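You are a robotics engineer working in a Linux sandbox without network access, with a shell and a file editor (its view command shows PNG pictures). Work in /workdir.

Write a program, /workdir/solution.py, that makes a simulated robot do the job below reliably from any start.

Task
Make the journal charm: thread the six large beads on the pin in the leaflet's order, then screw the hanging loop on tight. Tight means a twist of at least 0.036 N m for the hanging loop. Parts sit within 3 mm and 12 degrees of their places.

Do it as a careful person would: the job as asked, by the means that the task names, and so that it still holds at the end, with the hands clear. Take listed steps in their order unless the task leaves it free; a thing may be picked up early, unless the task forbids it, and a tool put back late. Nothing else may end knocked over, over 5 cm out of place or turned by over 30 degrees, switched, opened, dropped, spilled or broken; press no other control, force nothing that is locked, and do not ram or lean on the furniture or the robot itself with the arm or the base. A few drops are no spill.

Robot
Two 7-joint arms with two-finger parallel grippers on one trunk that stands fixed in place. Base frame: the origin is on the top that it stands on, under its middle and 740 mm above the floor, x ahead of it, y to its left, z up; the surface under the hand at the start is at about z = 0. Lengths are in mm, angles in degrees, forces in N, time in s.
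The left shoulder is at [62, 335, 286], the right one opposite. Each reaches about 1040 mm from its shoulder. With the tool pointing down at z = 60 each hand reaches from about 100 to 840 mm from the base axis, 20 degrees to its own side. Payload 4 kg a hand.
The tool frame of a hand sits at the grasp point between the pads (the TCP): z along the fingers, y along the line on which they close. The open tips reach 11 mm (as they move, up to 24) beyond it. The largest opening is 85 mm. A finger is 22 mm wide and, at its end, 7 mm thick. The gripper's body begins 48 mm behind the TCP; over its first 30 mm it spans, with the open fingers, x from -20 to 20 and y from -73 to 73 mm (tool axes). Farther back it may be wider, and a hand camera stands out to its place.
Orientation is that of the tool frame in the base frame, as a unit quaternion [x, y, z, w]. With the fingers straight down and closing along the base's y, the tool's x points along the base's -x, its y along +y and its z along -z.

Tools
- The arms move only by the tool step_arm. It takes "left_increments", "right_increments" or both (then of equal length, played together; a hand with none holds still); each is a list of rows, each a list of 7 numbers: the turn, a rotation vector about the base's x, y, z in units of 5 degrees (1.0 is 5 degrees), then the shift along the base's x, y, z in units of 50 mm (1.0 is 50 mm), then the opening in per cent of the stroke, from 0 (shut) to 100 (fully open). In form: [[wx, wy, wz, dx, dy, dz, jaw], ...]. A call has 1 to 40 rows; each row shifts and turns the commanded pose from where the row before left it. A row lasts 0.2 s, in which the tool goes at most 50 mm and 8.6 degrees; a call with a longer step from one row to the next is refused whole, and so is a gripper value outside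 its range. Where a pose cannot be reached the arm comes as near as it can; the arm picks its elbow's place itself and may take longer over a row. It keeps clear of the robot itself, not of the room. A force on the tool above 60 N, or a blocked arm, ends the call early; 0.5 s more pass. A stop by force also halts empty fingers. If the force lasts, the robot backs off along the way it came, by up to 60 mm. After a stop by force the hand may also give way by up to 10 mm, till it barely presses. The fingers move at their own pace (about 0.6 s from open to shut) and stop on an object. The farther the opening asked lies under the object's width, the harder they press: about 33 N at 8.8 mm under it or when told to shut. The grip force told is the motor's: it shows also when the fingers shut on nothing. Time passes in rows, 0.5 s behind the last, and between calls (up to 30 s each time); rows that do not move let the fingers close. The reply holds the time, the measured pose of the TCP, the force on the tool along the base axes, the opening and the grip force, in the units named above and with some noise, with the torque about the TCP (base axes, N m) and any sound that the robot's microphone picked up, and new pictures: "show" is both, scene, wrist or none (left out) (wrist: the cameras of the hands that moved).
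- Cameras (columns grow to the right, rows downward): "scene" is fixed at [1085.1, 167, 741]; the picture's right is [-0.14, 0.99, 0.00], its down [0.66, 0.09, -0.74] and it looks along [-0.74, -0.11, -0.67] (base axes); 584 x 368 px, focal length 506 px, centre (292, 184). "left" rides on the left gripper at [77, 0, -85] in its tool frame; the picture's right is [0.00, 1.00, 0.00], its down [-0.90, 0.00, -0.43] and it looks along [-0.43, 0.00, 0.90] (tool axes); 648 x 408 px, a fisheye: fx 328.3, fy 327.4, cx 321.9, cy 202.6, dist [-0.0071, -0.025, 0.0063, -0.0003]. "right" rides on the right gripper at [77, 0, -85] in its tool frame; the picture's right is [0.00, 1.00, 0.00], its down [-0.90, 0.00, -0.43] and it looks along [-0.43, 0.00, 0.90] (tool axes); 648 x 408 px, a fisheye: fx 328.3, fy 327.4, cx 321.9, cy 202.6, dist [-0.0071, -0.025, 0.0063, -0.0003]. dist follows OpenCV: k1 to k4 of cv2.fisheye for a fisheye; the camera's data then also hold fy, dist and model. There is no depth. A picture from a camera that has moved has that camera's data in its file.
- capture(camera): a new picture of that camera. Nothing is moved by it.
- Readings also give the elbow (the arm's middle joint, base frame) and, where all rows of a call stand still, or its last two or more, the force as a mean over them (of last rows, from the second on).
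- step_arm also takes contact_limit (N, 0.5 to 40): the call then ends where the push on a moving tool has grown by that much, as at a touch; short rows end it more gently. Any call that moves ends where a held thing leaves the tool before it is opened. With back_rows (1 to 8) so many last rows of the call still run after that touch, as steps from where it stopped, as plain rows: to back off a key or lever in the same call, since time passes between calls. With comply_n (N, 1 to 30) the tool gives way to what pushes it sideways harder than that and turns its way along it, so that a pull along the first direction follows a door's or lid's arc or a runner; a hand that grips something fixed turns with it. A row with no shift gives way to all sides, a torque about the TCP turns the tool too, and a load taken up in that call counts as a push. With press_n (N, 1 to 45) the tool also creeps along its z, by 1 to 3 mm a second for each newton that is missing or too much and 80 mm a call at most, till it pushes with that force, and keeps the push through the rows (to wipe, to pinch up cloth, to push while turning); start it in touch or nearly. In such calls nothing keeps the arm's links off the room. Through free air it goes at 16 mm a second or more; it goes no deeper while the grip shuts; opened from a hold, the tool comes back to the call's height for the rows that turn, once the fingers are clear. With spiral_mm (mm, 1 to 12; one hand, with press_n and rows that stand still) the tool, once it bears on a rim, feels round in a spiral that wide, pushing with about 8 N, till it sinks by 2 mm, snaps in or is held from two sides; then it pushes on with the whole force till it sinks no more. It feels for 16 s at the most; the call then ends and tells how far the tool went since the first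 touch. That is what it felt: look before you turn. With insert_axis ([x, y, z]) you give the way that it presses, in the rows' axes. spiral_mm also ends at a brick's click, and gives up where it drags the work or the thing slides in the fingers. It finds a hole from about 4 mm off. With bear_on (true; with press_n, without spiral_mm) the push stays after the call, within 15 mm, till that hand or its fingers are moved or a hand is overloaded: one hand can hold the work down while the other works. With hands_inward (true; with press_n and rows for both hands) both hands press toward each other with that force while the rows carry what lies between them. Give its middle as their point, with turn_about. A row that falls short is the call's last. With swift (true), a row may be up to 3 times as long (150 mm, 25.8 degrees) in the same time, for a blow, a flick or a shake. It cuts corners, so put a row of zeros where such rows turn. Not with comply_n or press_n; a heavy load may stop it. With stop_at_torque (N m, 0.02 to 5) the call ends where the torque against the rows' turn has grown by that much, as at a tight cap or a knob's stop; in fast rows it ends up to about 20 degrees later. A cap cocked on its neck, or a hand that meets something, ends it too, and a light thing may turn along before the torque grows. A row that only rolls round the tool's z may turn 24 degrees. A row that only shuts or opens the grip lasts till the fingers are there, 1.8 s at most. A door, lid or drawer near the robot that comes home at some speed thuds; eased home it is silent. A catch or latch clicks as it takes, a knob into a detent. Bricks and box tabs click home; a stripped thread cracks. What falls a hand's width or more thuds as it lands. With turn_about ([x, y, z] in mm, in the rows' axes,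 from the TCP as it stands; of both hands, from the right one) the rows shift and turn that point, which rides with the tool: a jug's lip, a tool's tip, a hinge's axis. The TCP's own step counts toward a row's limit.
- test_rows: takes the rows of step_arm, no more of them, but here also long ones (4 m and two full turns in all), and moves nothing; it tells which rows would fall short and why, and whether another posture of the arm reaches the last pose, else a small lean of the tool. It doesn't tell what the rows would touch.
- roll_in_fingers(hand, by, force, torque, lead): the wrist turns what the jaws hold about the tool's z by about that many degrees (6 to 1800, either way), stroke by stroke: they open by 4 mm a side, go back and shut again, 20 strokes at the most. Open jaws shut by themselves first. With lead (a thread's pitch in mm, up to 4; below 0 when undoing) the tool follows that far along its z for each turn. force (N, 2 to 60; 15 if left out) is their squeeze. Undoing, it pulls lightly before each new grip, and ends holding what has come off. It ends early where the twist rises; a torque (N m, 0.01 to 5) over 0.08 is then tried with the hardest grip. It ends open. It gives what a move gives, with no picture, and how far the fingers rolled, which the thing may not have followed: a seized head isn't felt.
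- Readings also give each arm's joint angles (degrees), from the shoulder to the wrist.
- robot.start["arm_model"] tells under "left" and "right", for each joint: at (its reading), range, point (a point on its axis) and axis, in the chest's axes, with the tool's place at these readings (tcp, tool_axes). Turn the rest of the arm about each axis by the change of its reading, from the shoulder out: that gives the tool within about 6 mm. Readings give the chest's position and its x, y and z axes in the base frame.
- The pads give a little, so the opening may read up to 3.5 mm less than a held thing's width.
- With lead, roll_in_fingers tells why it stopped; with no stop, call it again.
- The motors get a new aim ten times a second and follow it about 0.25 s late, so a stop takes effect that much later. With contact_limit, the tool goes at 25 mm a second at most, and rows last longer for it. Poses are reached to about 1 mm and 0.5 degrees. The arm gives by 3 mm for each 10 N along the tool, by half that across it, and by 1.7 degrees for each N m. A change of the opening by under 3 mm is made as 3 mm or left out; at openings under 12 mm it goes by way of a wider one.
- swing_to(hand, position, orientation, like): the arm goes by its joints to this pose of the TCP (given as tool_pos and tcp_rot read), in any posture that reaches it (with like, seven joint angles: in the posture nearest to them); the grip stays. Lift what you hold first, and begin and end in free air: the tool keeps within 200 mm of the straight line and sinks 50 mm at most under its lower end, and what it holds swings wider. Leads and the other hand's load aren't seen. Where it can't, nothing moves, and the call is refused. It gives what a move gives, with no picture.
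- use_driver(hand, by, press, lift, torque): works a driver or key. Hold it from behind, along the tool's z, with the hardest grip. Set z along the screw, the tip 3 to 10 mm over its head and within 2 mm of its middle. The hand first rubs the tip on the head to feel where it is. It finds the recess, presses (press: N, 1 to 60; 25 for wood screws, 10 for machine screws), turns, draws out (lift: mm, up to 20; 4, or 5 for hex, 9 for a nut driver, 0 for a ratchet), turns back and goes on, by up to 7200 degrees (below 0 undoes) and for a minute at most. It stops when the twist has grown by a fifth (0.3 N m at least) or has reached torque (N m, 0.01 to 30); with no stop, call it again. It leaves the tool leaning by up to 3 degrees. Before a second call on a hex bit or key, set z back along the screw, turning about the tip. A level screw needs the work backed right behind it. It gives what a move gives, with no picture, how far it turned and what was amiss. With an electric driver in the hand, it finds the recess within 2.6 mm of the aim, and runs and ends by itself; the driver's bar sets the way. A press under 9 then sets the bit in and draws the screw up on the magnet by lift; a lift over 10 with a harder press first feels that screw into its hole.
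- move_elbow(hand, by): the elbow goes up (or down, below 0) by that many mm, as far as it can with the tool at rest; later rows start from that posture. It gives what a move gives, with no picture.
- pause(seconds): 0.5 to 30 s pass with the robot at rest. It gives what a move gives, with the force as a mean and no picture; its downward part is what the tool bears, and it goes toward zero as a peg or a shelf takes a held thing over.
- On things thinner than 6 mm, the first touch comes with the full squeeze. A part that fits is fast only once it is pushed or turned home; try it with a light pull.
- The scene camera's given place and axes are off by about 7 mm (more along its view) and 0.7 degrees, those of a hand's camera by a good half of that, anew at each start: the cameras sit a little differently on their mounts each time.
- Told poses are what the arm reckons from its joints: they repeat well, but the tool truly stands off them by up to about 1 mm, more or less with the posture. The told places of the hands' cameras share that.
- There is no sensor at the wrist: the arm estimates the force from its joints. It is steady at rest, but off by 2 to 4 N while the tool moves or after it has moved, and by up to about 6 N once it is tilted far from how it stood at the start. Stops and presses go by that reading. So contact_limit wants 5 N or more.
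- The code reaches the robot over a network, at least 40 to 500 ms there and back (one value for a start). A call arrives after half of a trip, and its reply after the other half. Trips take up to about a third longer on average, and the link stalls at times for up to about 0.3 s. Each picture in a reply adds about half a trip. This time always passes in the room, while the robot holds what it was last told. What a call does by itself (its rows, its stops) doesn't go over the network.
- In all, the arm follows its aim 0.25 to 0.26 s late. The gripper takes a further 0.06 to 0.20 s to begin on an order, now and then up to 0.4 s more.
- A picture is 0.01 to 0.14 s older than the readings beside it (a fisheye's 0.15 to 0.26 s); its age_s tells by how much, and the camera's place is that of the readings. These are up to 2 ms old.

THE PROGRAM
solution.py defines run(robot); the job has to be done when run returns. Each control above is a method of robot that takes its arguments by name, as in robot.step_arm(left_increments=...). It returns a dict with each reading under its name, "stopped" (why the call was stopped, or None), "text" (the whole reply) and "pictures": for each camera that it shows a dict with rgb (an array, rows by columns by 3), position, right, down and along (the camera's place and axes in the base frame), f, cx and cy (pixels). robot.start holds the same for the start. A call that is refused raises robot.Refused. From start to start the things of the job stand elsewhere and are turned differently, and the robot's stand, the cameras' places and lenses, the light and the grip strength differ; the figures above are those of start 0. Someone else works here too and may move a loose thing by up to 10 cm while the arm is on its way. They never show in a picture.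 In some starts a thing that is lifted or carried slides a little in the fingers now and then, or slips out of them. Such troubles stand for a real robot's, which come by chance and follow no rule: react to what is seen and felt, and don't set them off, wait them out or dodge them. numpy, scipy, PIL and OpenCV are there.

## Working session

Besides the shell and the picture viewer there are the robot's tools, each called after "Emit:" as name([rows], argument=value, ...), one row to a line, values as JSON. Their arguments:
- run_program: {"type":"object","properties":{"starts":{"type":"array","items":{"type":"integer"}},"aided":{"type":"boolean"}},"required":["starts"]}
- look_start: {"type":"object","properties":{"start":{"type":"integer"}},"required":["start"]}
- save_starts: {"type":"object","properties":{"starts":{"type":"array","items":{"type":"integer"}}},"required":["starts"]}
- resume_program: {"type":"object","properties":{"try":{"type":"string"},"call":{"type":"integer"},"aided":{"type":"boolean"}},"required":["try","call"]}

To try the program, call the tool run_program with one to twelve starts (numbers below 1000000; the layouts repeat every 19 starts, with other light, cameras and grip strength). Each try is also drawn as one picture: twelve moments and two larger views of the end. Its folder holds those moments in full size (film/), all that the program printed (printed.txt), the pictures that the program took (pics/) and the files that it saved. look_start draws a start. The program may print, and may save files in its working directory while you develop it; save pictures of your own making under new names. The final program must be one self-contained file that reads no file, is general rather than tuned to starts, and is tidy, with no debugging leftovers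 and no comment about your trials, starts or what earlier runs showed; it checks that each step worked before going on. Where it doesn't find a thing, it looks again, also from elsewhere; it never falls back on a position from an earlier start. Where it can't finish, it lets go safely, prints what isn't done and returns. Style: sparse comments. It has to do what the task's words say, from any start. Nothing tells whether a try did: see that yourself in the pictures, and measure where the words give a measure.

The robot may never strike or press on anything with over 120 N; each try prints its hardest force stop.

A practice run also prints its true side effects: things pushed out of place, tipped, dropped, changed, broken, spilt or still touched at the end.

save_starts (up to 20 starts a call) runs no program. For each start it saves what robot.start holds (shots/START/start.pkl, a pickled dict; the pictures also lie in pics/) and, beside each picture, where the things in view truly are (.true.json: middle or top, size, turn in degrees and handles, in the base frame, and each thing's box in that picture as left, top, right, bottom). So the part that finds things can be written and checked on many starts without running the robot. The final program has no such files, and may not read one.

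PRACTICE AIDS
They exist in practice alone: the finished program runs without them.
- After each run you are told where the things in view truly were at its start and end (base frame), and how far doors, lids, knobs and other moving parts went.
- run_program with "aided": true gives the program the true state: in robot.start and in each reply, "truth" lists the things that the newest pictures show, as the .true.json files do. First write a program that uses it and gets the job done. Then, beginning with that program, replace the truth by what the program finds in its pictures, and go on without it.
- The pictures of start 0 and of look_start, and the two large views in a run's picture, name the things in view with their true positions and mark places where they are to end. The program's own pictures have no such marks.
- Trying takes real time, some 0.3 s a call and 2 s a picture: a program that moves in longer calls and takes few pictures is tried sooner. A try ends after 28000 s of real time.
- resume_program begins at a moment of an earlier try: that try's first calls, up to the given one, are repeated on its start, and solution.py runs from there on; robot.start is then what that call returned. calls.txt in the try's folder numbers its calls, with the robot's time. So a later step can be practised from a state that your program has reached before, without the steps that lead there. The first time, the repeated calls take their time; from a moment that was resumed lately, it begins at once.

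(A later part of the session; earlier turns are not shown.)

```bash
cd /workdir && cat src/a_base.py src/b_room.py src/c_cam.py
```

```text
"""Journal charm: thread six beads on the pin in the leaflet's order, then screw the loop on."""
import copy
import itertools
from dataclasses import dataclass, field, replace
from functools import cached_property

import cv2
import numpy as np
from scipy.optimize import linear_sum_assignment
from scipy.sparse.csgraph import dijkstra
from scipy.spatial.transform import Rotation

HANDS = ('right', 'left')
SIDE = {'right': 1, 'left': -1}
UP = np.array([0., 0., 1.])

UPPER_ARM, FOREARM, WRIST = 420.8, 314.3, 309.5
JOINT_MIN = np.array([-175, -126, -175, 2, -175, -117, -175.])
JOINT_MAX = np.array([175, 126, 175, 145, 175, 117, 175.])
PARK = np.array([0, -20, 0, 80, 0, 110, 90.])
STROKE, PAD_HALF = 85., 11.
LENS_PLACE = np.array([77., 0., -85.])
LENS_AXES = Rotation.from_matrix([[0, -.9025, -.4307], [1, 0, 0], [0, -.4307, .9025]]).as_matrix()

PIN_TIP, PIN_COLLAR = 125., 41.
STAND_RADIUS, STAND_TOP = 40., 9.
COASTER_RADIUS, COASTER_TOP = 86.5, 6.
SHEET_HALF, SHEET_DEPTH, SHEET_TOP, SHEET_SLOPE = 210., 193., 265., np.radians(62)


@dataclass(frozen=True)
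class Kind:
    name: str
    radius: float
    half: float     # half the length along the hole
    end: float      # radius of the end faces
    tint: tuple     # log(R/G), log(G/B) and log brightness, all against the table
    has_small_twin: bool = False


BEADS = [Kind('black bead', 8., 4.5, 6.6, (.02, -.01, -1.1)),
         Kind('teal bead', 8.4, 7., 3.7, (-.95, -.02, -.4), True),
         Kind('cream bead', 9.5, 8., 4.8, (.08, .15, .1)),
         Kind('red bead', 7.5, 7.5, 4.7, (1.1, .07, -.9), True),
         Kind('blue bead', 6.5, 6., 5., (-.22, -.55, -.6)),
         Kind('yellow bead', 7.5, 6., 3.7, (.26, .86, -.3))]
LOOP = Kind('hanging loop', 6., 6., 5.5, (.23, .7, -.5))    # its cap; the ring stands on one end
RING_OFFSET, RING_RADIUS, RING_LENGTH = 11.5, 4.5, 11.
SMALL_BEAD = dict(radius=5., half=4.7, end=2.5)
HOLE_DEPTH = .7     # how far below the end face a hole looks darkest
HOVER, SET_DOWN = 22., 60.    # heights of approach over the pin and over the table


@dataclass
class Thing:
    kind: Kind
    centre: np.ndarray
    axis: np.ndarray = field(default_factory=UP.copy)
    floor: float = 0.


@dataclass
class Grip:
    cost: float
    hand: str = None
    place: np.ndarray = None
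    axes: np.ndarray = None
    flipped: bool = False
    width: float = 0.
    held: np.ndarray = None     # the thing's centre in the tool frame
    axis: np.ndarray = None     # the end that is to be on top, in the tool frame


class Trouble(Exception):
    """A step did not work out; the caller may try it again."""


def attempt(step, *arguments, **options):
    """The step's result, or None if it did not work out."""
    try:
        return step(*arguments, **options)
    except Trouble as trouble:
        print('  %s' % trouble)
        return None


# ---------------------------------------------------------------- geometry

def norm(v):
    return np.linalg.norm(v, axis=-1)


def unit(v):
    return v / (norm(v)[..., None] + 1e-12)


def vec(*parts):
    return np.stack(np.broadcast_arrays(*parts), -1).astype(float)


def grid(*axes):
    return np.stack(np.meshgrid(*axes, indexing='ij'), -1).reshape(-1, len(axes))


def heading(degrees):
    a = np.radians(degrees)
    return vec(np.cos(a), np.sin(a), 0)


def turn(axis, degrees):
    a = np.radians(degrees)
    j, k = (axis + 1) % 3, (axis + 2) % 3
    R = np.zeros(np.shape(a) + (3, 3))
    R[..., axis, axis] = 1
    R[..., j, j] = R[..., k, k] = np.cos(a)
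    R[..., k, j], R[..., j, k] = np.sin(a), -np.sin(a)
    return R


def apply(R, v):
    return np.einsum('...ij,...j->...i', R, v)


def attitude(yaw, pitch):
    """Fingers down, closing level; a positive pitch raises the camera's side."""
    return turn(2, yaw) @ np.diag([-1., 1., -1.]) @ turn(1, pitch)


def upright_pitch(axis):
    """The tool's pitch that stands an axis, given in the tool frame, upright."""
    return np.degrees(np.arctan2(axis[..., 0], -axis[..., 2]))


def angle_between(a, b):
    return np.degrees(np.arccos(min(1., abs(a @ b))))


def circle(count):
    return heading(np.arange(count) * 360 / count)


def extent(kind, cosines):
    """How far a thing reaches from its centre in directions with these cosines to its axis."""
    h = np.linspace(0, 1, 5)
    r = np.sqrt(kind.radius ** 2 - (kind.radius ** 2 - kind.end ** 2) * h ** 2)
    c = np.linspace(0, 1, 65)[:, None]
    return np.interp(abs(cosines), c[:, 0], (c * h * kind.half + np.sqrt(1 - c ** 2) * r).max(1))


def tip_reach(width):
    return np.interp(width, [0, 13, 21, 34, 47, 60, STROKE], [24.3, 24.3, 24.2, 23.3, 21.5, 19, 11])


def shoulder(hand):
    return np.array([60., -330. * SIDE[hand], 285.8])


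def forward(hand, q):
    """Elbow, wrist, tool place and tool axes at the joint angles q."""
    s = SIDE[hand]
    R = turn(2, s * q[..., 0]) @ turn(1, q[..., 1])
    elbow = shoulder(hand) + UPPER_ARM * R[..., 2]
    R = R @ turn(2, -s * q[..., 2]) @ turn(1, q[..., 3])
    wrist = elbow + FOREARM * R[..., 2]
    R = R @ turn(2, -s * q[..., 4]) @ turn(1, q[..., 5]) @ turn(2, 180 - s * q[..., 6])
    return elbow, wrist, wrist + WRIST * R[..., 2], R


def inverse(hand, p, R, flipped):
    """Elbow-up joint angles; `flipped` picks the wrist that bends the other way."""
    s = SIDE[hand]
    d = p - WRIST * R[..., 2] - shoulder(hand)
    cosine = (norm(d) ** 2 - UPPER_ARM ** 2 - FOREARM ** 2) / (2 * UPPER_ARM * FOREARM)
    bend = np.arccos(np.clip(cosine, -1, 1))
    lean = np.arctan2(norm(d[..., :2]), d[..., 2])
    lean = lean - np.arctan2(FOREARM * np.sin(bend), UPPER_ARM + FOREARM * np.cos(bend))
    q1, q2, q4 = np.degrees([np.arctan2(d[..., 1], d[..., 0]), lean, bend])
    M = np.swapaxes(turn(2, q1) @ turn(1, q2 + q4), -1, -2) @ R @ turn(2, 180)
    sign = np.where(flipped, -1, 1)
    q5 = np.degrees(np.arctan2(sign * M[..., 1, 2], sign * M[..., 0, 2]))
    q6 = np.degrees(np.arccos(np.clip(M[..., 2, 2], -1, 1))) * sign
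    q7 = np.degrees(np.arctan2(sign * M[..., 2, 1], -sign * M[..., 2, 0]))
    return vec(s * q1, q2, 0, q4, -s * q5, q6, -s * q7)


def joint_distance(a, b):
    return norm((a - b) * [1, 1, 1, 1, 1, 1, .3])


def joint_room(q):
    """Degrees left to the nearest limit; a stretched elbow counts as one."""
    room = np.minimum(q - JOINT_MIN, JOINT_MAX - q)
    room[..., 3] = np.minimum(2 * (JOINT_MAX[3] - q[..., 3]), q[..., 3] - 15)
    return room.min(-1)


# ---------------------------------------------------------------- planning

def hand_spheres(width):
    """Rows of x, y, z and radius in the tool frame."""
    tip, half = tip_reach(width), width / 2
    rows = [(0, 0, z, 46) for z in (-115, -155, -200, -250)]
    rows += [(77, 0, -92, 26), (45, 0, -108, 20), (0, 0, -66, 20)]
    for s in (-1, 1):
        rows += [(x, s * (half + y), tip - 1.5, 1.5) for x in (-9.5, 0, 9.5) for y in (1.5, 5.5)]
        rows += [(x, s * (half + 5), tip - 10, 5) for x in (-6.5, 6.5)]
        rows += [(x, s * (half + 8), tip - 24, 8) for x in (-5, 5)]
        rows += [(0, s * (half + 19), tip - 44, 17), (0, s * 50, -58, 23), (0, s * 30, -88, 34),
                 (55, s * 25, -175, 28)]
    return np.array(rows, float)


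def capsule_distance(points, a, b):
    a, b = np.asarray(a, np.float32), np.asarray(b, np.float32)
    d, along = points - a, b - a
    t = np.clip(d @ along / (along @ along), 0, 1)
    return norm(d - t[..., None] * along)


@dataclass
class Leaflet:
    foot: np.ndarray    # middle of the front edge
    facing: float       # degrees

    def face_point(self, across, up):
        front = heading(self.facing)
        slope = np.sin(SHEET_SLOPE) * UP - np.cos(SHEET_SLOPE) * front
        return self.foot + across[..., None] * np.cross(UP, front) + up[..., None] * slope

    def outline(self):
        across = np.linspace(-1, 1, 9) * (SHEET_HALF + 6)
        face = self.face_point(*grid(across, np.linspace(-8, 305, 5)).T)
        return np.vstack([face, face * [1, 1, 0]])

    def distance(self, points):
        front = heading(self.facing)
        d = points - self.foot
        ahead, z = d @ front, d[..., 2]
        return np.maximum.reduce([abs(d @ np.cross(UP, front)) - SHEET_HALF, z - SHEET_TOP,
                                  ahead * np.sin(SHEET_SLOPE) + z * np.cos(SHEET_SLOPE),
                                  ahead, -ahead - SHEET_DEPTH])

    def wall_distance(self, points):
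        back = -heading(90 * round(self.facing / 90))
        limit = max(self.foot @ back + SHEET_DEPTH - 10, 415)
        return limit - points @ back


class Room:
    """What is known to stand on the table, and collision-free motion among it."""

    def __init__(self):
        self.leaflet = None
        self.pin = None
        self.stack = []
        self.capped = False
        self.coasters = []
        self.things = {}
        self.clutter = []
        self.joints = {}
        self.dice = np.random.default_rng(0)

    def stack_top(self):
        return PIN_COLLAR + sum(2 * kind.half for kind in self.stack)

    def floor_at(self, point):
        if any(norm(point[:2] - c) < COASTER_RADIUS for c in self.coasters):
            return COASTER_TOP
        on_stand = self.pin is not None and norm(point[:2] - self.pin) < STAND_RADIUS
        return STAND_TOP if on_stand else 0.

    def posts(self, skip, floor):
        """Upright cylinders as (xy, radius, top)."""
        posts = [(c, COASTER_RADIUS + 1, COASTER_TOP) for c in self.coasters if floor < COASTER_TOP]
        posts += [(c[:2], 8, c[2] + 6) for c in self.clutter]
        for kind, thing in self.things.items():
            if kind is not skip:
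                size = 18 if kind is LOOP else kind.radius + 2
                posts.append((thing.centre[:2], size, thing.centre[2] + size))
        if self.pin is not None:
            posts += [(self.pin, STAND_RADIUS + 1, STAND_TOP), (self.pin, 22, 26),
                      (self.pin, 10, self.stack_top() - 1.5), (self.pin, 2, PIN_TIP)]
            if self.capped and skip is not LOOP:
                posts.append((self.pin, 8, PIN_TIP + 21))
        return posts

    def gaps(self, hand, q, width, skip=None, floor=-1., other_joints=PARK):
        """Distances by obstacle and posture: one table for the small things and one for the large ones.

        The fingertips may come down to `floor` if one is given."""
        elbow, wrist, p, R = forward(hand, q)
        spheres = hand_spheres(width)
        t = np.linspace(0, 1, 6)[:, None]
        points = np.concatenate([
            p[:, None] + spheres[:, :3] @ np.swapaxes(R, 1, 2),
            elbow[:, None] + t * (wrist - elbow)[:, None],
            shoulder(hand) + t[2:5] * (elbow - shoulder(hand))[:, None]], 1).astype(np.float32)
        radii = np.r_[spheres[:, 3], np.full(9, 56)]
        z = points[..., 2]

        other = HANDS[hand == HANDS[0]]
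        elbow, wrist, p, R = forward(other, other_joints)
        capsules = [(shoulder(other) * [1, 1, 0], shoulder(other), 58), (shoulder(other), elbow, 62),
                    (elbow, wrist, 62), (wrist, p - 60 * R[:, 2], 95),
                    ((0, 0, 0), (0, 0, 50), 55), ((-80, 0, 95), (60, 0, 95), 38), ((0, 0, 100), (-170, 0, 900), 32)]
        large = [capsule_distance(points, a, b) - r for a, b, r in capsules]
        own = capsule_distance(points, shoulder(hand) * [1, 1, 0], shoulder(hand)) - 58
        large.append(np.where(np.arange(len(radii)) < len(spheres), own, np.inf))
        large.append(np.where(radii > 20, z, np.inf))
        if self.leaflet is None:
            large.append(np.where(points[..., 0] > 150, z - SHEET_TOP, np.inf))
            large += [points[..., 1] + 425, 720 - points[..., 0]]
        else:
            large += [self.leaflet.distance(points), self.leaflet.wall_distance(points)]
        small = [z + (0 if floor < 0 else 50)]
        for xy, radius, top in self.posts(skip, floor):
            out, over = norm(points[..., :2] - np.float32(xy)) - radius, z - top
            small.append(np.hypot(np.maximum(out, 0), np.maximum(over, 0)) + np.minimum(np.maximum(out, over), 0))
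        return [np.array([(gap - radii).min(1) for gap in gaps]) for gaps in (small, large)]

    def clearance(self, *arguments):
        return np.array([table.min(0) for table in self.gaps(*arguments)])

    def rate(self, hand, places, axes, width, margin, skip=None, floor=-1.):
        """Best posture and its cost for runs of poses: places (n, steps, 3), axes (n, 3, 3)."""
        q = inverse(hand, places[None], axes[None, :, None], np.array([False, True])[:, None, None])
        room = joint_room(q).min(-1)
        ok = (room > 5) & (abs(np.diff(q, axis=2)).max((2, 3), initial=0) < 50)
        small, large = gaps = np.full((2,) + ok.shape, -np.inf)
        if ok.any():
            gaps[:, ok] = self.clearance(hand, q[ok].reshape(-1, 7), width, skip, floor) \
                .reshape(2, -1, places.shape[1]).min(2)
        first = q[:, :, 0]
        cost = (.4 * np.maximum(25 - room, 0) + 2 * np.maximum(margin + 4 - small, 0) + .25 * np.maximum(45 - large, 0)
                + .2 * np.maximum(20 - abs(q[..., 5]).min(-1), 0) + .02 * abs(first[..., 4])
                + .025 * joint_distance(first, self.joints[hand]))
        cost[(small < margin) | (large < 8)] = np.inf
        best = cost.argmin(0), np.arange(len(places))
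        return first[best], cost[best]

    def path(self, hand, goal, width):
        """Postures to swing through, over or round whatever is in the way."""
        def gaps(q):
            return np.vstack(self.gaps(hand, q, width, other_joints=self.joints[HANDS[hand == HANDS[0]]]))

        def lifted(q):
            _, _, p, R = forward(hand, q)
            ways = inverse(hand, p + np.array([40, 90, 150, 230, 320])[:, None] * UP, R, q[5] < 0)
            return ways[joint_room(ways) > 2]

        def free(a, b):
            q = np.linspace(a, b, int(abs(b - a).max() / 1.2) + 2)
            near_ends = (end_gaps[:, None] - 1 + .8 * joint_distance(q[:, None], ends)).min(2)
            return (gaps(q) >= np.minimum(margin, near_ends)).all()

        ends = np.array([self.joints[hand], goal])
        end_gaps = gaps(ends)
        high = [(ends[:, 0].mean(), q2, 0, 90 - q2, 0, 90, ends[:, 6].mean()) for q2 in (15, -10)]
        plain = np.vstack([ends, lifted(ends[0]), lifted(goal), high])
        a, b = self.dice.choice(plain, (2, 300))
        more = a + self.dice.random((300, 1)) * (b - a) + self.dice.normal(0, (20, 15, 0, 15, 40, 30, 30), (300, 7))
        for margin, count in ((25, 0), (10, 0), (10, 300)):
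            nodes = np.vstack([plain, more[(joint_room(more) > 5) & (gaps(more).min(0) > 25)]]) if count else plain
            lengths, checked = 15 + joint_distance(nodes[:, None], nodes) ** 1.1, set()
            for _ in range(400):
                following = dijkstra(lengths, indices=1, return_predecessors=True)[1]
                if following[0] < 0:
                    break
                legs = [(0, following[0])]
                while legs[-1][1] != 1:
                    legs.append((legs[-1][1], following[legs[-1][1]]))
                blocked = next((leg for leg in legs if leg not in checked and not free(*nodes[list(leg)])), None)
                if blocked is None:
                    return [q for i, j in legs for q in np.linspace(
                        nodes[i], nodes[j], int(abs(nodes[j] - nodes[i])[:6].max() / 50) + 2)[1:]]
                checked.update(legs[:legs.index(blocked)])
                lengths[blocked] = lengths[blocked[::-1]] = np.inf
        raise Trouble('no free way for the %s arm' % hand)

    def viewpoint(self, target, distances, width, hands=HANDS, yaws=range(0, 360, 15), pitches=(0, 13, 25)):
        """A hand and posture from which the target is in the open part of the picture."""
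        yaw, pitch, far = grid(yaws, pitches, distances).T
        R = attitude(yaw, pitch)
        p = target - apply(R, LENS_PLACE + far[:, None] * unit(np.array([-.24, 0, 1])))
        found = []
        for hand in hands:
            q, cost = self.rate(hand, p[:, None], R, width, 18)
            cost += .15 * abs(far - distances[0]) + .05 * abs(pitch - pitches[0])
            if self.leaflet is not None:
                lens = p + R @ LENS_PLACE
                sight = target + np.linspace(0, 1, 12)[:, None, None] * (lens - target)
                cost += 30 * (self.leaflet.distance(sight).min(0) < 0)
            found.append((cost.min(), hand, q[cost.argmin()]))
        cost, hand, q = min(found, key=lambda f: f[0])
        if not np.isfinite(cost):
            raise Trouble('no place to look from')
        return hand, q

    def threading_poses(self, hand, kind, held, pitch, yaws=np.arange(0, 360, 15.)):
        """Postures and costs, by yaw, for a thing at `held` in the tool frame above the pin."""
        R = attitude(yaws, pitch)
        over = np.r_[self.pin, PIN_TIP + kind.half] - R @ held
        depth = 4 if kind is LOOP else 2 * kind.half + 4
        places = over[:, None] + np.array([[0, 0, HOVER], [0, 0, -depth]])
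        return self.rate(hand, places, R, 2 * kind.radius + 8, .3, kind)

    def resting_place(self, thing, grip):
        """A posture above a clear spot of the table, where the gripped thing can be set down and retaken well."""
        spots = grid(np.arange(175, 626, 25), np.arange(-275, 276, 25), [0])
        clear = np.min([norm(spots[:, :2] - xy) - radius for xy, radius, _ in self.posts(None, 0)], 0)
        clear = np.minimum(clear, self.leaflet.distance(spots) / 2)
        bother = .4 * np.maximum(55 - clear, 0) + .04 * norm(spots[:, :2] - self.pin)
        i, yaw = grid(np.argsort(bother)[:24], np.arange(0, 360, 30)).T
        R = attitude(yaw, upright_pitch(UP @ grip.axes))
        p = spots[i] + (grip.place[2] - thing.floor) * UP
        steps = np.array([SET_DOWN, SET_DOWN / 2, 0])[:, None] * UP
        q, cost = self.rate(grip.hand, p[:, None] + steps, R, grip.width, .2, floor=0.)
        cost += bother[i]
        choices = [n for n in cost.reshape(-1, 12).argmin(0) * 12 + np.arange(12) if np.isfinite(cost[n])]
        if not choices:
            raise Trouble('no clear spot on the table')
        retake = [min(self.grips(Thing(thing.kind, p[n] + R[n] @ grip.held, R[n] @ grip.axis)).cost, 99)
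                  for n in choices]
        return q[choices[np.argmin(cost[choices] + retake)]]

    def grips(self, thing, hands=HANDS, thread=True):
        """The best way to take a thing; with `thread`, so that it can then be held with its hole upright."""
        kind, upright = thing.kind, abs(thing.axis[2]) > np.cos(np.radians(4))
        if upright:
            yaws = np.arange(0, 360, 7.5)
        else:
            loose = (0, 20, 90, 160, 180, 200, 270, 340) if kind is LOOP else np.arange(0, 360, 7.5)
            offsets = (0, 180) if thread else loose
            yaws = np.degrees(np.arctan2(thing.axis[1], thing.axis[0])) + np.array(offsets)
        slides = (0, 3, -3, 6, -6) + (() if thread else (8.5, -8.5))
        yaw, pitch, slide, gap, lift = grid(yaws, (0, 15, -15, 30, -30), slides, (7, 3.5), (0, 5.5)).T
        R = attitude(yaw, pitch)
        axis = apply(np.swapaxes(R, 1, 2), thing.axis)
        ring = RING_LENGTH / 2 * axis[:, 1].round() * (kind is LOOP)
        widths = 2 * (kind.radius + gap + abs(ring))
        sin, cos = np.sin(np.radians(pitch)), np.cos(np.radians(pitch))
        rise = thing.centre[2] - thing.floor - (1.2 + lift)
        if kind is LOOP and upright:
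            rise -= 1.5
        # The centre lies `deep` behind the finger's end; a leaning finger holds it nearer to its low corner.
        inset = np.where(pitch == 0, PAD_HALF, np.minimum(rise / (abs(sin) + cos), PAD_HALF))
        x = np.where(pitch == 0, slide, -np.sign(pitch) * (PAD_HALF - inset))
        deep = (rise - inset * abs(sin)) / cos
        held = vec(x, -ring, tip_reach(2 * kind.radius) - deep)
        p = thing.centre - apply(R, held)
        if kind is not LOOP:
            axis[abs(upright_pitch(axis) - 20) > 90] *= -1
        tilt = upright_pitch(axis) * thread
        base = .35 * abs(pitch) + .7 * abs(slide) + 2 * (gap < 5) + 8 * np.maximum(3.2 - deep, 0)
        base += .25 * np.maximum(-tilt, 0) + 4 * (lift > 0) + 8 * abs(axis[:, 1])
        base[(deep < np.where(thread | (pitch != 0), 1.2, -1)) | ((pitch != 0) & (slide != 0))] = np.inf
        best, later = Grip(np.inf), {}
        steps = np.array([0, 12, 35, 70])[:, None] * UP
        for level in np.unique(np.ceil(base[np.isfinite(base)] / 3)):
            if 3 * (level - 1) > best.cost:
                break
            for hand, width in itertools.product(hands, np.unique(widths)):
                chosen = np.flatnonzero((np.ceil(base / 3) == level) & (widths == width))
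                if not len(chosen):
                    continue
                q, cost = self.rate(hand, p[chosen, None] + steps, R[chosen], width, .2, kind, thing.floor)
                cost += base[chosen]
                for n in np.argsort(cost):
                    i = chosen[n]
                    if cost[n] >= best.cost:
                        break
                    key = hand, *held[i], round(tilt[i] / 5)
                    if key not in later:
                        later[key] = self.threading_poses(hand, kind, held[i], tilt[i])[1].min() if thread else 0
                    if cost[n] + later[key] < best.cost:
                        best = Grip(cost[n] + later[key], hand, p[i], R[i], q[n, 5] < 0, width, held[i], axis[i])
        return best


# ---------------------------------------------------------------- pictures

def sample(image, pixels):
    flat = np.asarray(pixels, np.float32).reshape(-1, 2)
    count = len(flat)
    flat = np.vstack([flat, np.zeros((-count % 512, 2), np.float32)]).reshape(-1, 512, 2)
    values = cv2.remap(image, flat[..., 0], flat[..., 1], cv2.INTER_LINEAR, borderMode=cv2.BORDER_REPLICATE)
    return values.reshape((-1,) + image.shape[2:])[:count].reshape(np.shape(pixels)[:-1] + image.shape[2:])


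def blur(image, sigma):
    return cv2.GaussianBlur(image, (0, 0), sigma)


def climb(score, start, steps, rounds, span=2):
    """Maximise score(rows of parameters) on ever finer grids."""
    best = np.asarray(start, float)
    offsets = grid(*[np.arange(-span, span + 1)] * len(best)) * steps
    for _ in range(rounds):
        trials = best + offsets
        values = score(trials)
        best, offsets = trials[values.argmax()], offsets / 2
    return best, values.max()


@dataclass
class Camera:
    hand: str
    shift: np.ndarray = field(default_factory=lambda: np.zeros(3))    # of the lens from its told place
    white: np.ndarray = field(default_factory=lambda: np.ones(3))


class View:
    """A hand camera's picture, with the pose of the tool that carried it."""

    def __init__(self, picture, tool, width, camera):
        self.rgb = np.asarray(picture['rgb'], np.float32)
        self.axes = Rotation.from_matrix(np.column_stack([picture[k] for k in ('right', 'down', 'along')])).as_matrix()
        self.tool, self.tool_axes, self.width = tool, self.axes @ LENS_AXES.T, width
        self.camera = camera
        self.focal = np.array([picture['f'], picture.get('fy', picture['f'])])
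        self.middle = np.array([picture['cx'], picture['cy']])
        self.bend = np.r_[picture['dist'][::-1], 1]

    @property
    def lens(self):
        return self.to_base(LENS_PLACE + self.camera.shift)

    def to_base(self, points):
        return self.tool + points @ self.tool_axes.T

    def to_tool(self, points):
        return (points - self.tool) @ self.tool_axes

    def from_tool(self):
        """The same view with the tool frame as its world."""
        view = copy.copy(self)
        view.tool, view.tool_axes, view.axes = np.zeros(3), np.eye(3), LENS_AXES
        return view

    def project(self, points):
        v = (points - self.lens) @ self.axes
        off = norm(v[..., :2]) + 1e-9
        angle = np.minimum(np.arctan2(off, v[..., 2]), 1.4)
        return v[..., :2] * (angle * np.polyval(self.bend, angle ** 2) / off)[..., None] * self.focal + self.middle

    def blank(self, mask, points):
        cv2.fillConvexPoly(mask, cv2.convexHull(np.round(self.project(points)).astype(np.int32)), 0)

    @cached_property
    def tint(self):
        """log(R/G), log(G/B) and log brightness, with the table as the neutral colour."""
        logs = np.log(blur(self.rgb, .7) / np.float32(self.camera.white) + 8)
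        return logs @ np.float32([[1, 0, 1 / 3], [-1, 1, 1 / 3], [0, -1, 1 / 3]])

    @cached_property
    def open(self):
        """1 where the picture shows the room, 0 on the gripper and at the rim."""
        mask = np.zeros(self.rgb.shape[:2], np.uint8)
        cv2.circle(mask, tuple(int(c) for c in self.middle), 325, 1, -1)
        cv2.rectangle(mask, (0, 0), mask.shape[::-1], 0, 4)
        tip, half = tip_reach(self.width), self.width / 2
        parts = (grid((-11.5, 11.5), (half - .4, half + 8), (tip - 38, tip + .5)),
                 grid((-8, 8), (half + 4, half + 17), (tip - 38, tip - 11)),
                 np.vstack([grid((-14, 14), (half + 2, half + 33), (tip - 36,)),
                            grid((-20, 20), (half + 2, 12), (-50,)), grid((-20, 16), (12, 76), (-72,))]),
                 grid((-20, 30), (0, 45), (-58, -80)))
        for part, s in itertools.product(parts, (-1, 1)):
            self.blank(mask, self.to_base(part * [1, s, 1]))
        return mask.astype(np.float32)


def finger_outline(width):
    """Points on the fingers' edges in the tool frame, each edge's direction and its outward side."""
    tip, half = tip_reach(width) - .25, width / 2 - .27
    rows = []
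    for s in (-1, 1):
        rows += [[(x, s * half, tip), (1, 0, 0), (0, 0, 1)] for x in np.linspace(-6, 6, 7)]
        rows += [[(-10.45, s * half, tip - z), (0, 0, 1), (-1, 0, 0)] for z in np.linspace(6, 32, 10)]
        rows += [[(10.45, s * (half + y), tip - 2), (0, 1, 0), (0, 0, 1)] for y in range(1, 6)]
    return np.array(rows, float).swapaxes(0, 1)


def calibrate(views):
    """Find the camera's true place from the fingers' outline, and its colour cast from the table."""
    camera, first = views[0].camera, views[0]
    points, along, outward = finger_outline(first.width)
    points, along, outward = (first.project(first.to_base(points + d)) for d in (0, .1 * along, .1 * outward))
    normals = unit((along - points)[:, ::-1] * [1, -1])
    normals *= np.sign(((outward - points) * normals).sum(1))[:, None]
    greys = [blur(view.rgb.mean(2), .8) for view in views]
    outline = finger_outline(first.width)[0]

    def sharpness(shifts, reach):
        pixels = first.project(first.to_base(outline - (shifts @ LENS_AXES.T)[:, None]))
        steps = [sample(grey, pixels + reach * normals) - sample(grey, pixels - reach * normals) for grey in greys]
        return sum(np.tanh(step / 60).mean(1) for step in steps)

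    rough, _ = climb(lambda s: sharpness(s, 2.5), np.zeros(3), (.8, .8, 1), 1, 16)
    fine, _ = climb(lambda s: sharpness(s, .8), rough, (.3, .3, .8), 4, 4)
    camera.shift = camera.shift + LENS_AXES @ fine

    table = grid(np.arange(200, 700, 8), np.arange(-180, 260, 8), [0])
    colours = np.vstack([sample(view.rgb, pixels)[sample(view.open, pixels) > .9]
                         for view in views for pixels in [view.project(table)]])
    colours = (colours + 1) / (colours + 1).mean(1, keepdims=True)
    camera.white = np.median(colours, 0)
    camera.white = np.median(colours[norm(colours - camera.white) < .1], 0)
```

```bash
cd /workdir && cat src/d_see.py
```

```text
# ---------------------------------------------------------------- finding things

WEIGHTS = np.float32([1, 1, .35])
CORK, PAPER = np.float32([.26, .31, -.36]), np.float32([0, 0, .45])
PRINT_DEPTH = (.8, 1, 1)    # printed colours against the real ones
GOLD_DISC = (161., 68.)
STEP_ICONS = np.array([(-54, 262), (26, 262), (106, 262), (186, 262), (-134, 129), (-54, 129)], float)


def band(inner, outer, step):
    """A filter that averages over a ring, or over a disc if `inner` is below 0."""
    span = np.arange(-int(outer / step) - 1, int(outer / step) + 2) * step
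    r = np.hypot(span, span[:, None])
    kernel = np.clip((outer - r) / step + .5, 0, 1) * np.clip((r - inner) / step + .5, 0, 1)
    return np.float32(kernel / kernel.sum())


def background(tint, size):
    coded = np.clip(tint * [100, 100, 50] + [128.5, 128.5, -50], 0, 255).astype(np.uint8)
    return np.float32((cv2.medianBlur(coded, size) - [128, 128, -50]) / [100, 100, 50])


def likeness(tint, ground, kind):
    """How far each colour has gone from that of the ground toward the kind's: about 0 to 1."""
    cork = np.clip(ground[..., :1] / CORK[0], 0, 1)
    wanted = (np.float32(kind.tint) - cork * CORK) * WEIGHTS
    change, size = (tint - ground) * WEIGHTS, norm(wanted)
    along = (change * wanted).sum(-1) / size
    aside = np.maximum((change ** 2).sum(-1) - along ** 2, 0)
    part = np.clip(along / size, 0, None)
    return np.minimum(1.4 * part, 1) * np.exp(-aside / 2 / (.05 + .25 * size * np.minimum(part, 1)) ** 2) \
        * np.clip(3.2 - part, 0, 1)


class Chart:
    """Views laid onto a level plane."""

    def __init__(self, views, room, middle, reach, step, height):
        self.step = step
        x, y = (c + np.arange(-reach, reach + step, step) for c in middle[:2])
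        self.points = vec(x[:, None], y, height)
        self.layers = []
        for view in views:
            mask = view.open.copy()
            view.blank(mask, np.vstack([[-25, 0, z] + 85 * circle(12) for z in (0, 135)]))
            if room.leaflet is not None:
                view.blank(mask, room.leaflet.outline())
            if room.pin is not None:
                base = np.r_[room.pin, 0]
                view.blank(mask, np.vstack([base + (STAND_RADIUS + 2) * circle(24) + z * UP for z in (0, STAND_TOP)]))
                view.blank(mask, np.vstack([base + 13 * circle(12) + z * UP for z in (10, PIN_TIP + 5)]))
            pixels = view.project(self.points)
            sight = view.lens - self.points
            weight = sample(mask, pixels) * np.clip(unit(sight)[..., 2] - .45, 0, None) * (300 / norm(sight)) ** 2
            if room.leaflet is not None:
                weight *= room.leaflet.wall_distance(self.points) > 40
            self.layers.append((sample(view.tint, pixels), np.float32(weight)))

    def fuse(self, scores, margin):
        """The weighted mean of one score map a view; views count where they see `margin` all round."""
        kernel = np.uint8(band(-9, margin, self.step) > 0)
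        weights = [cv2.erode(weight, kernel) for _, weight in self.layers]
        return sum(s * w for s, w in zip(scores, weights)) / (sum(weights) + .004)

    def peaks(self, score, least, spacing, count):
        score, found = score.copy(), []
        while len(found) < count and score.max() > least:
            at = np.unravel_index(score.argmax(), score.shape)
            found.append((score[at], self.points[at]))
            score[norm(self.points - self.points[at]) < spacing] = 0
        return found

    def discs(self, feature, radius, least, count):
        """Places where the feature is high within the radius and low just outside it."""
        def mean(kernel):
            return cv2.filter2D(total, -1, kernel) / (cv2.filter2D(seen, -1, kernel) + .01)

        seen = sum(weight for _, weight in self.layers)
        total = sum(feature(tint) * weight for tint, weight in self.layers) / (seen + 1e-6) * (seen > 0)
        seen = np.float32(seen > 0)
        score = mean(band(.7 * radius, radius, self.step)) - mean(band(radius, 1.25 * radius, self.step))
        score *= cv2.filter2D(seen, -1, band(0, radius, self.step)) > .4
        return [point for _, point in self.peaks(score, least, 1.5 * radius, count)]

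    def parts(self, kinds):
        """For each kind, the likely places as (score, point), the best first."""
        grounds = [background(tint, int(22 / self.step) * 2 + 1) for tint, _ in self.layers]
        found = {}
        for kind in kinds:
            kernel = band(-9, kind.radius, self.step)
            around = band(kind.radius + 3, kind.radius + 7, self.step)
            maps = [likeness(tint, ground, kind) for (tint, _), ground in zip(self.layers, grounds)]
            scores = [cv2.filter2D(m, -1, kernel) - cv2.filter2D(m, -1, around) for m in maps]
            found[kind] = self.peaks(self.fuse(scores, kind.radius), .15, 14, 4)
        return found


def sheet_match(views, poses):
    """How well the print shows for rows of foot x, foot y and facing."""
    cells = -160 + 80 * np.arange(5.)
    inked = np.vstack([STEP_ICONS, grid(cells - 31, [262]), grid(cells[:3] - 31, [129]), grid(cells[1:], [210]),
                       grid(cells[:2], [77]), grid([80], np.arange(25, 120, 15)), GOLD_DISC + 29 * circle(8)[:, :2]])
    blank = np.vstack([grid(cells[:4] - 22, (30, 90)), grid(cells[:4] + 22, (30, 90)), grid(cells - 22, (170, 225)),
                       grid(cells + 22, (170, 225)), grid([130, 192], (20, 115)), grid([-203, 204], (20, 140, 280))])
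    sheet = Leaflet(vec(poses[:, :1], poses[:, 1:2], 0), poses[:, 2:])
    total = count = 0
    for view in views:
        means = []
        for spots in (blank, inked):
            pixels = view.project(sheet.face_point(*spots.T))
            seen, light = sample(view.open, pixels), sample(view.tint, pixels)[..., 2]
            mean = (seen * light).sum(1) / (seen.sum(1) + 1e-6)
            means.append((mean, (seen * abs(light - mean[:, None])).sum(1) / (seen.sum(1) + 1e-6), seen.sum(1)))
        (paper, spread, a), (ink, _, b) = means
        total, count = total + (paper - ink - 2 * spread) * np.minimum(a, b), count + np.minimum(a, b)
    return total / (count + 8)


def fit_leaflet(views, guesses):
    guess = guesses[sheet_match(views, guesses).argmax()]
    pose, match = climb(lambda poses: sheet_match(views, poses), guess, (3, 3, 1.2), 3, 3)
    return Leaflet(np.r_[pose[:2], 0], pose[2]) if match > .35 else None


def find_leaflet(views, room):
    """The picture of the gold cap anchors the sheet; the rest of the print tells how it is turned."""
    chart = Chart(views, room, (400, 0), 520, 5, GOLD_DISC[1] * np.sin(SHEET_SLOPE))
    gold = chart.fuse([blur(tint[..., 1], 2.2) for tint, _ in chart.layers], 10)
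    guesses = grid(np.arange(-16, 17, 8), np.arange(-16, 17, 8), np.arange(0, 360, 2.))
    guesses[:, :2] -= Leaflet(np.zeros(3), guesses[:, 2]).face_point(*np.array(GOLD_DISC))[:, :2]
    for _, point in chart.peaks(gold, .3, 80, 3):
        leaflet = fit_leaflet(views, guesses + point * [1, 1, 0])
        if leaflet:
            return leaflet
    return None


def read_order(view, leaflet):
    """The beads as the icons of the steps show them, or None if they can't be told."""
    leaflet = fit_leaflet([view], np.r_[leaflet.foot[:2], leaflet.facing] + grid((-8, 0, 8), (-8, 0, 8), (-3, 0, 3)))
    if leaflet is None:
        return None

    def at_icons(image, offsets):
        spots = STEP_ICONS[:, None] + offsets
        return np.median(sample(image, view.project(leaflet.face_point(spots[..., 0], spots[..., 1]))), 1)

    on_icon, on_paper = grid((-4, 0, 4), (-4, 0, 4)), grid((-6, 0, 6), (-24, -32))
    icons = at_icons(view.tint, on_icon) - at_icons(view.tint, on_paper) + PAPER
    misfit = norm((icons[:, None] - PRINT_DEPTH * np.array([kind.tint for kind in BEADS])) * WEIGHTS)
    steps, chosen = linear_sum_assignment(misfit ** 2)
    if at_icons(view.open, on_icon).min() < .9 or misfit[steps, chosen].max() > .4:
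        return None
    return [BEADS[i] for i in chosen]


def find_stand(views, room):
    def dark(tint):
        level = cv2.resize(background(tint[::4, ::4], 25), tint.shape[1::-1])[..., 2]
        return np.clip((level - tint[..., 2]) / .5, 0, 1) * (norm(tint[..., :2]) < .25)

    found = Chart(views, room, (400, 0), 400, 2, STAND_TOP).discs(dark, STAND_RADIUS, .36, 1)
    return found[0][:2] if found else None


def find_coasters(views, room, middle, reach):
    def cork(tint):
        return np.exp(-(norm(tint[..., :2] - CORK[:2]) / .2) ** 2)

    return [p[:2] for p in Chart(views, room, middle, reach, 2, COASTER_TOP).discs(cork, COASTER_RADIUS, .55, 4)]


# ---------------------------------------------------------------- measuring

def square_to(axes):
    first = unit(np.cross(axes, [.28, .96, .013]))
    return first, np.cross(axes, first)


def spread_axes(limit, step):
    """Directions up to `limit` degrees from upright."""
    rings = [(t, max(1, round(360 * np.sin(np.radians(t)) / step))) for t in np.arange(0, limit + 1, step)]
    return np.vstack([np.cos(np.radians(t)) * UP + np.sin(np.radians(t)) * circle(n) for t, n in rings])


class Patch:
    """A thing's surroundings as one view shows them, square to the line of sight."""
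    STEP, HALF = .4, 70
    RAYS = circle(32)[:, :2]

    def __init__(self, view, kind, point):
        self.kind, self.lens, self.far = kind, view.lens, norm(point - view.lens)
        self.sight = unit(point - self.lens)
        self.plane = np.array(square_to(self.sight))
        span = np.arange(-self.HALF, self.HALF + 1) * self.STEP
        pixels = view.project(point + vec(span, span[:, None]) @ self.plane)
        tint = sample(view.tint, pixels)
        self.open = blur(sample(view.open, pixels), 1) ** 4
        dy, dx = np.gradient(blur(tint * WEIGHTS, .7), self.STEP, axis=(0, 1))
        self.edges = np.dstack([(dx * dx).sum(2), 2 * (dx * dy).sum(2), (dy * dy).sum(2), self.open])
        self.light = np.ascontiguousarray(tint[..., 2])
        ground = background(tint, 111)
        self.like = blur(np.float32(likeness(tint, ground, kind)), 1)
        self.brass = np.clip((tint - ground)[..., 1] / .25, 0, 1)

    def pixel(self, points):
        d = points - self.lens
        return d @ self.plane.T * (self.far / self.STEP / (d @ self.sight))[..., None] + self.HALF

    def outline(self, centres, axes):
        """The strength of the edges along the silhouette, and how much more of the kind's colour lies inside."""
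        reach = extent(self.kind, axes @ (self.RAYS @ self.plane).T) - .35
        sides = (np.arange(32)[:, None] + np.arange(-5, 6)) % 32
        radii = reach[..., sides] / np.cos(np.arange(-5, 6) * np.pi / 16)
        normals = self.RAYS[sides[np.arange(32), radii.argmin(-1)]]
        scale = self.far / self.STEP / ((centres - self.lens) @ self.sight)
        pixels = self.pixel(centres)[..., None, :] + (scale[..., None] * radii.min(-1))[..., None] * self.RAYS
        (xx, xy, yy, seen), (nx, ny) = np.moveaxis(sample(self.edges, pixels), -1, 0), np.moveaxis(normals, -1, 0)
        strength = np.log1p(np.sqrt(np.maximum(xx * nx * nx + xy * nx * ny + yy * ny * ny, 0)) / .04)
        colour = sample(self.like, pixels - 3.5 * normals) - sample(self.like, pixels + 3.5 * normals)
        return [(term * seen).sum(-1) / (seen.sum(-1) + 2) for term in (strength, colour)]

    def hole(self, centres, axes):
        """How much darker the near end's hole is than the face round it."""
        facing = -axes @ self.sight
        ends = centres + ((self.kind.half - HOLE_DEPTH) * np.sign(facing))[..., None] * axes
        rim = 3 * circle(8)[:, :2] @ np.stack(square_to(axes), -2)
        around = np.sort(sample(self.light, self.pixel(ends[..., None, :] + rim)), -1)[..., :4].mean(-1)
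        middle = self.pixel(ends)
        shown = np.clip((abs(facing) - .2) / .25, 0, 1) * sample(self.open, middle)
        if self.kind is LOOP:
            shown = shown * (facing < 0)
        contrast = around - sample(self.light, middle)
        return np.maximum(contrast / (abs(contrast) + .35), -.5 * facing ** 4) * shown

    def ring(self, centres, axes):
        """How much of the loop's ring shows beside its cap, at whatever roll fits best."""
        across = circle(8)[:4, :2] @ np.stack(square_to(axes), -2)
        along, aside = RING_RADIUS * circle(12)[:, :2].T
        offsets = (RING_OFFSET + along)[:, None] * axes[..., None, None, :] + aside[:, None] * across[..., None, :]
        flat = offsets @ self.plane.T
        beside = norm(flat) > extent(LOOP, (unit(flat) @ self.plane * axes[..., None, None, :]).sum(-1)) + .7
        pixels = self.pixel(centres[..., None, None, :] + offsets)
        return ((2 * sample(self.brass, pixels) - .8) * sample(self.open, pixels) * beside).mean(-1).max(-1)

    def mark(self, centres, axes):
        """The evidence for the axis: a bead's hole, or the loop's ring."""
        hole = self.hole(centres, axes)
        return self.ring(centres, axes) + .3 * hole if self.kind is LOOP else hole

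    def match(self, centres, axes):
        strength, colour = self.outline(centres, axes)
        return strength + colour + .8 * self.mark(centres, axes)


def resting(kind, places, axes):
    """Centres of a thing that rests on these points."""
    return places + extent(kind, axes[..., 2])[..., None] * UP


def find_axis(views, kind, point):
    """The axis of a thing that rests near the point, and how plainly it shows in the better views."""
    patches = [Patch(view, kind, point + kind.half * UP) for view in views]
    axes, spots = spread_axes(100 if kind is LOOP else 90, 10), [point] * len(views)
    for step, span in ((1., 4), (.35, 3)):
        offsets = step * grid(*[np.arange(-span, span + 1)] * 2, [0])
        scores = np.array([patch.match(resting(kind, spot + offsets, axes[:, None]), axes[:, None])
                           for patch, spot in zip(patches, spots)])
        leaning = np.minimum(abs(axes[:, 2] * norm(axes[:, :2])), .3)
        best = (scores.max(2).mean(0) - (1. if kind is LOOP else .15) * leaning).argmax()
        axis, spots = axes[best], spots + offsets[scores[:, best].argmax(1)]
        axes = unit(axis + .05 * grid(*[np.arange(-3, 4)] * 2) @ np.array(square_to(axis)))
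    marks = sorted(patch.mark(resting(kind, spot, axis), axis) for patch, spot in zip(patches, spots))
    if axis[2] > np.cos(np.radians(15)):
        axis = UP.copy()
    elif abs(axis[2]) < np.sin(np.radians(12)):
        axis = unit(axis * [1, 1, 0])
    return axis, np.mean(marks[-2:])


def find_centre(views, kind, point, axis):
    """The centre, at the height of the given one, and how well the kind's colour fills the outline there."""
    def match(shifts):
        return sum(patch.match(point + vec(*shifts.T, 0), axis) for patch in patches)

    patches = [Patch(view, kind, point) for view in views]
    shift, _ = climb(match, np.zeros(2), (.6, .6), 1, 8)
    shift, fit = climb(match, shift, (.3, .3), 3)
    centre = point + np.r_[shift, 0]
    return centre, np.mean([patch.outline(centre, axis)[1] for patch in patches]), fit / len(views)


def is_small(views, kind, point, fit):
    """Whether a small bead of the same colour, resting near the point, fits the views better."""
    twin = replace(kind, **SMALL_BEAD)
    return kind.has_small_twin and find_centre(views, twin, resting(twin, point, UP), UP)[2] > fit + .2


def find_in_hand(views, kind, held, axis):
    """Centre and axis of the gripped thing in the tool frame.

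    A slide along the line of sight can't be seen; one along the thing's axis is taken as the likeliest."""
    patches = [Patch(view.from_tool(), kind, held) for view in views]
    seen, level = unit(np.cross(patches[0].sight, [0, 1, 0])), unit(axis * [1, 0, 1])
    slide = seen + 4 * (seen @ level) * level
    across = np.array([slide / (slide @ seen), [0, 1, 0]])
    turns, best = np.array(square_to(axis)), np.zeros(4)
    for step, spans in ((1., (8, 1, 4)), (.35, (3, 2, 2))):
        shifts = best[:2] + step * grid(*[np.arange(-n, n + 1) for n in spans[:2]])
        leans = best[2:] + .2 * step * grid(*[np.arange(-spans[2], spans[2] + 1)] * 2)
        scores = sum(p.match(held + shifts @ across, unit(axis + leans @ turns)[:, None]) for p in patches)
        scores = scores / len(patches) - norm(leans * [.8, .3])[:, None] - .05 * norm(shifts)
        lean, shift = np.unravel_index(scores.argmax(), scores.shape)
        best = np.r_[shifts[shift], leans[lean]]
    centre, leaning = held + best[0] * across[0], unit(axis + best[2:] @ turns)
    plain = np.mean([patch.mark(centre + best[1] * across[1], leaning) for patch in patches]) > .45
    return centre, leaning if plain and angle_between(leaning, axis) > 5 else axis


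def shaft_match(view, places, lowest):
    """How plainly a thin upright line shows at these places, from the given height up to the pin's tip."""
    points = vec(places[:, :1], places[:, 1:], np.linspace(lowest + 3, PIN_TIP - 1.5, 12))
    side = 2.4 * unit(np.cross(UP, points - view.lens))
    pixels = view.project(np.array([points, points - side, points + side]))
    middle, *sides = sample(view.tint, pixels) * WEIGHTS
    seen = sample(view.open, pixels).min(0)
    return (np.log1p(norm(sides - middle).min(0) / .1) * seen).sum(1) / (seen.sum(1) + 2)


def find_pin(views, near):
    """The bare pin's place from views all round, or None; each camera's squint is solved for with it."""
    offsets, rows, bearings = np.arange(-11, 11, .1), [], []
    for view in views:
        side = unit(np.cross(UP, np.r_[near, 0] - view.lens))[:2]
        match = np.convolve(shaft_match(view, near + offsets[:, None] * side, PIN_COLLAR), np.ones(7) / 7, 'same')
        if match.max() > .55:
            rows.append([*side, *(view.camera.hand == hand for hand in HANDS)])
            bearings.append(offsets[match.argmax()])
    if len(rows) < 3:
        return None
    rows, bearings = np.vstack([rows, np.diag([.1, .1, .3, .3])]), np.r_[bearings, np.zeros(4)]
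    solution = np.linalg.lstsq(rows, bearings, rcond=None)[0]
    return near + solution[:2] if abs(rows @ solution - bearings).max() < 2 else None


def refine_pin(views, room):
    """The pin's place in near views, from its bare length and the top bead, and how well it shows."""
    def match(places):
        shaft = [shaft_match(view, places, room.stack_top()) for view in views]
        bead = [sum(patch.outline(vec(*places.T, level), UP)) for patch in patches]
        return bare * np.mean(shaft, 0) + (1 - bare) * np.mean(bead or [0], 0) / 2 - .02 * norm(places - room.pin) ** 2

    bare = np.clip((PIN_TIP - room.stack_top()) / 30, .3, 1)
    patches = []
    if bare < 1:
        level = room.stack_top() - room.stack[-1].half
        patches = [Patch(view, room.stack[-1], np.r_[room.pin, level]) for view in views]
    place, _ = climb(match, room.pin, (.4, .4), 1, 15)
    return climb(match, place, (.2, .2), 2)


def colour_at(view, kind, centre):
    """The share of the kind's colour where such a thing would be."""
    ground = np.float32([0, 0, np.median(view.tint[..., 2][view.open > 0])])
    offsets = np.vstack([r * kind.radius * circle(12)[:, :2] for r in (.4, .55, .7)])
    pixels = view.project(centre + offsets @ np.array(square_to(unit(centre - view.lens))))
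    seen = sample(view.open, pixels)
    return (likeness(sample(view.tint, pixels), ground, kind) * seen).sum() / (seen.sum() + 2)


def shows(view, kind, centre):
    """Whether the thing is to be seen upright at about this place."""
    if kind is not LOOP:
        return colour_at(view, kind, centre) > .45
    offsets = grid(np.arange(-1.5, 1.6, .5), np.arange(-1.5, 1.6, .5), np.arange(-4, 3))
    return Patch(view, kind, centre).match(centre + offsets, UP).max() > 2.1
```

```bash
cd /workdir && cat src/e_arms.py
```

```text
# ---------------------------------------------------------------- motion

class Arms:
    def __init__(self, robot, room):
        self.robot, self.room = robot, room
        self.state = {}
        self.note(robot.start)
        self.aim = {hand: self.pose(hand) for hand in HANDS}
        self.opening = {hand: min(self.width(hand), STROKE) for hand in HANDS}
        self.cameras = {hand: Camera(hand) for hand in HANDS}

    def note(self, reply):
        self.state.update(reply)
        self.room.joints = {hand: np.array(self.state[hand + '_joint angles'], float) for hand in HANDS}
        return reply

    def call(self, control, **arguments):
        try:
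            return self.note(getattr(self.robot, control)(**arguments))
        except self.robot.Refused as refusal:
            raise Trouble(str(refusal))

    def pose(self, hand):
        return (np.array(self.state[hand + '_tool_pos'], float),
                Rotation.from_quat(self.state[hand + '_tcp_rot']).as_matrix())

    def width(self, hand):
        return self.state[hand + '_gripper_width']

    def squeeze(self, hand):
        return self.state[hand + '_grip_force']

    def shift(self, hand, to=None, opening=None, step=25., rest=0, **options):
        """A straight move without a turn; returns why it was stopped, or None."""
        start, R = self.aim[hand]
        to = start if to is None else np.asarray(to, float)
        if opening is not None:
            self.opening[hand] = float(np.clip(opening, 0, STROKE))
        jaw = min(100., 100 * self.opening[hand] / STROKE)
        count = min(int(np.ceil(norm(to - start) / step)), 40 - rest)
        rows = [[0, 0, 0, *map(float, (to - start) / count / 50), jaw] for _ in range(count)]
        rows += [[0, 0, 0, 0, 0, 0, jaw]] * max(rest, 1 - count)
        stopped = self.call('step_arm', **{hand + '_increments': rows}, **options)['stopped']
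        self.aim[hand] = (self.pose(hand)[0] if stopped else to, R)
        return stopped

    def look(self, hand, to=None, opening=None):
        stopped = self.shift(hand, to, opening, rest=2, show='wrist')
        if stopped:
            raise Trouble(stopped)
        pictures = self.state.get('pictures') or self.call('capture', camera=hand)['pictures']
        return View(pictures[hand], self.pose(hand)[0], self.width(hand), self.cameras[hand])

    def rise(self, hand, height):
        place = self.aim[hand][0]
        if place[2] < height:
            self.shift(hand, np.r_[place[:2], height])

    def swing(self, hand, q, splits=2):
        _, _, p, R = forward(hand, q)
        try:
            stopped = self.call('swing_to', hand=hand, position=p.tolist(), like=q.tolist(),
                                orientation=Rotation.from_matrix(R).as_quat().tolist())['stopped']
        except Trouble:
            if not splits:
                raise
            self.swing(hand, (self.room.joints[hand] + q) / 2, splits - 1)
            return self.swing(hand, q, splits - 1)
        self.aim[hand] = (p, R)
        if stopped or norm(self.pose(hand)[0] - p) > 8:
            self.aim[hand] = self.pose(hand)
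            raise Trouble(stopped or 'the %s arm fell short' % hand)

    def move(self, hand, goal):
        for q in self.room.path(hand, goal, self.width(hand)):
            self.swing(hand, q)

    def park(self, hand):
        if abs(self.room.joints[hand] - PARK).max() > 3:
            self.move(hand, PARK)

    def travel(self, hand, goal):
        """Swing to a posture, with the other arm out of the way."""
        self.park(HANDS[hand == HANDS[0]])
        self.move(hand, goal)

    def can_reach(self, hand, to):
        """Whether a straight move there keeps clear of everything."""
        start, R = self.aim[hand]
        q = inverse(hand, np.linspace(start, to, 6), R, self.room.joints[hand][5] < 0)
        smooth = abs(np.diff(q, axis=0)).max() < 20 and joint_room(q).min() > 3
        return smooth and self.room.clearance(hand, q, self.width(hand))[:, 1:].min() > 6
```

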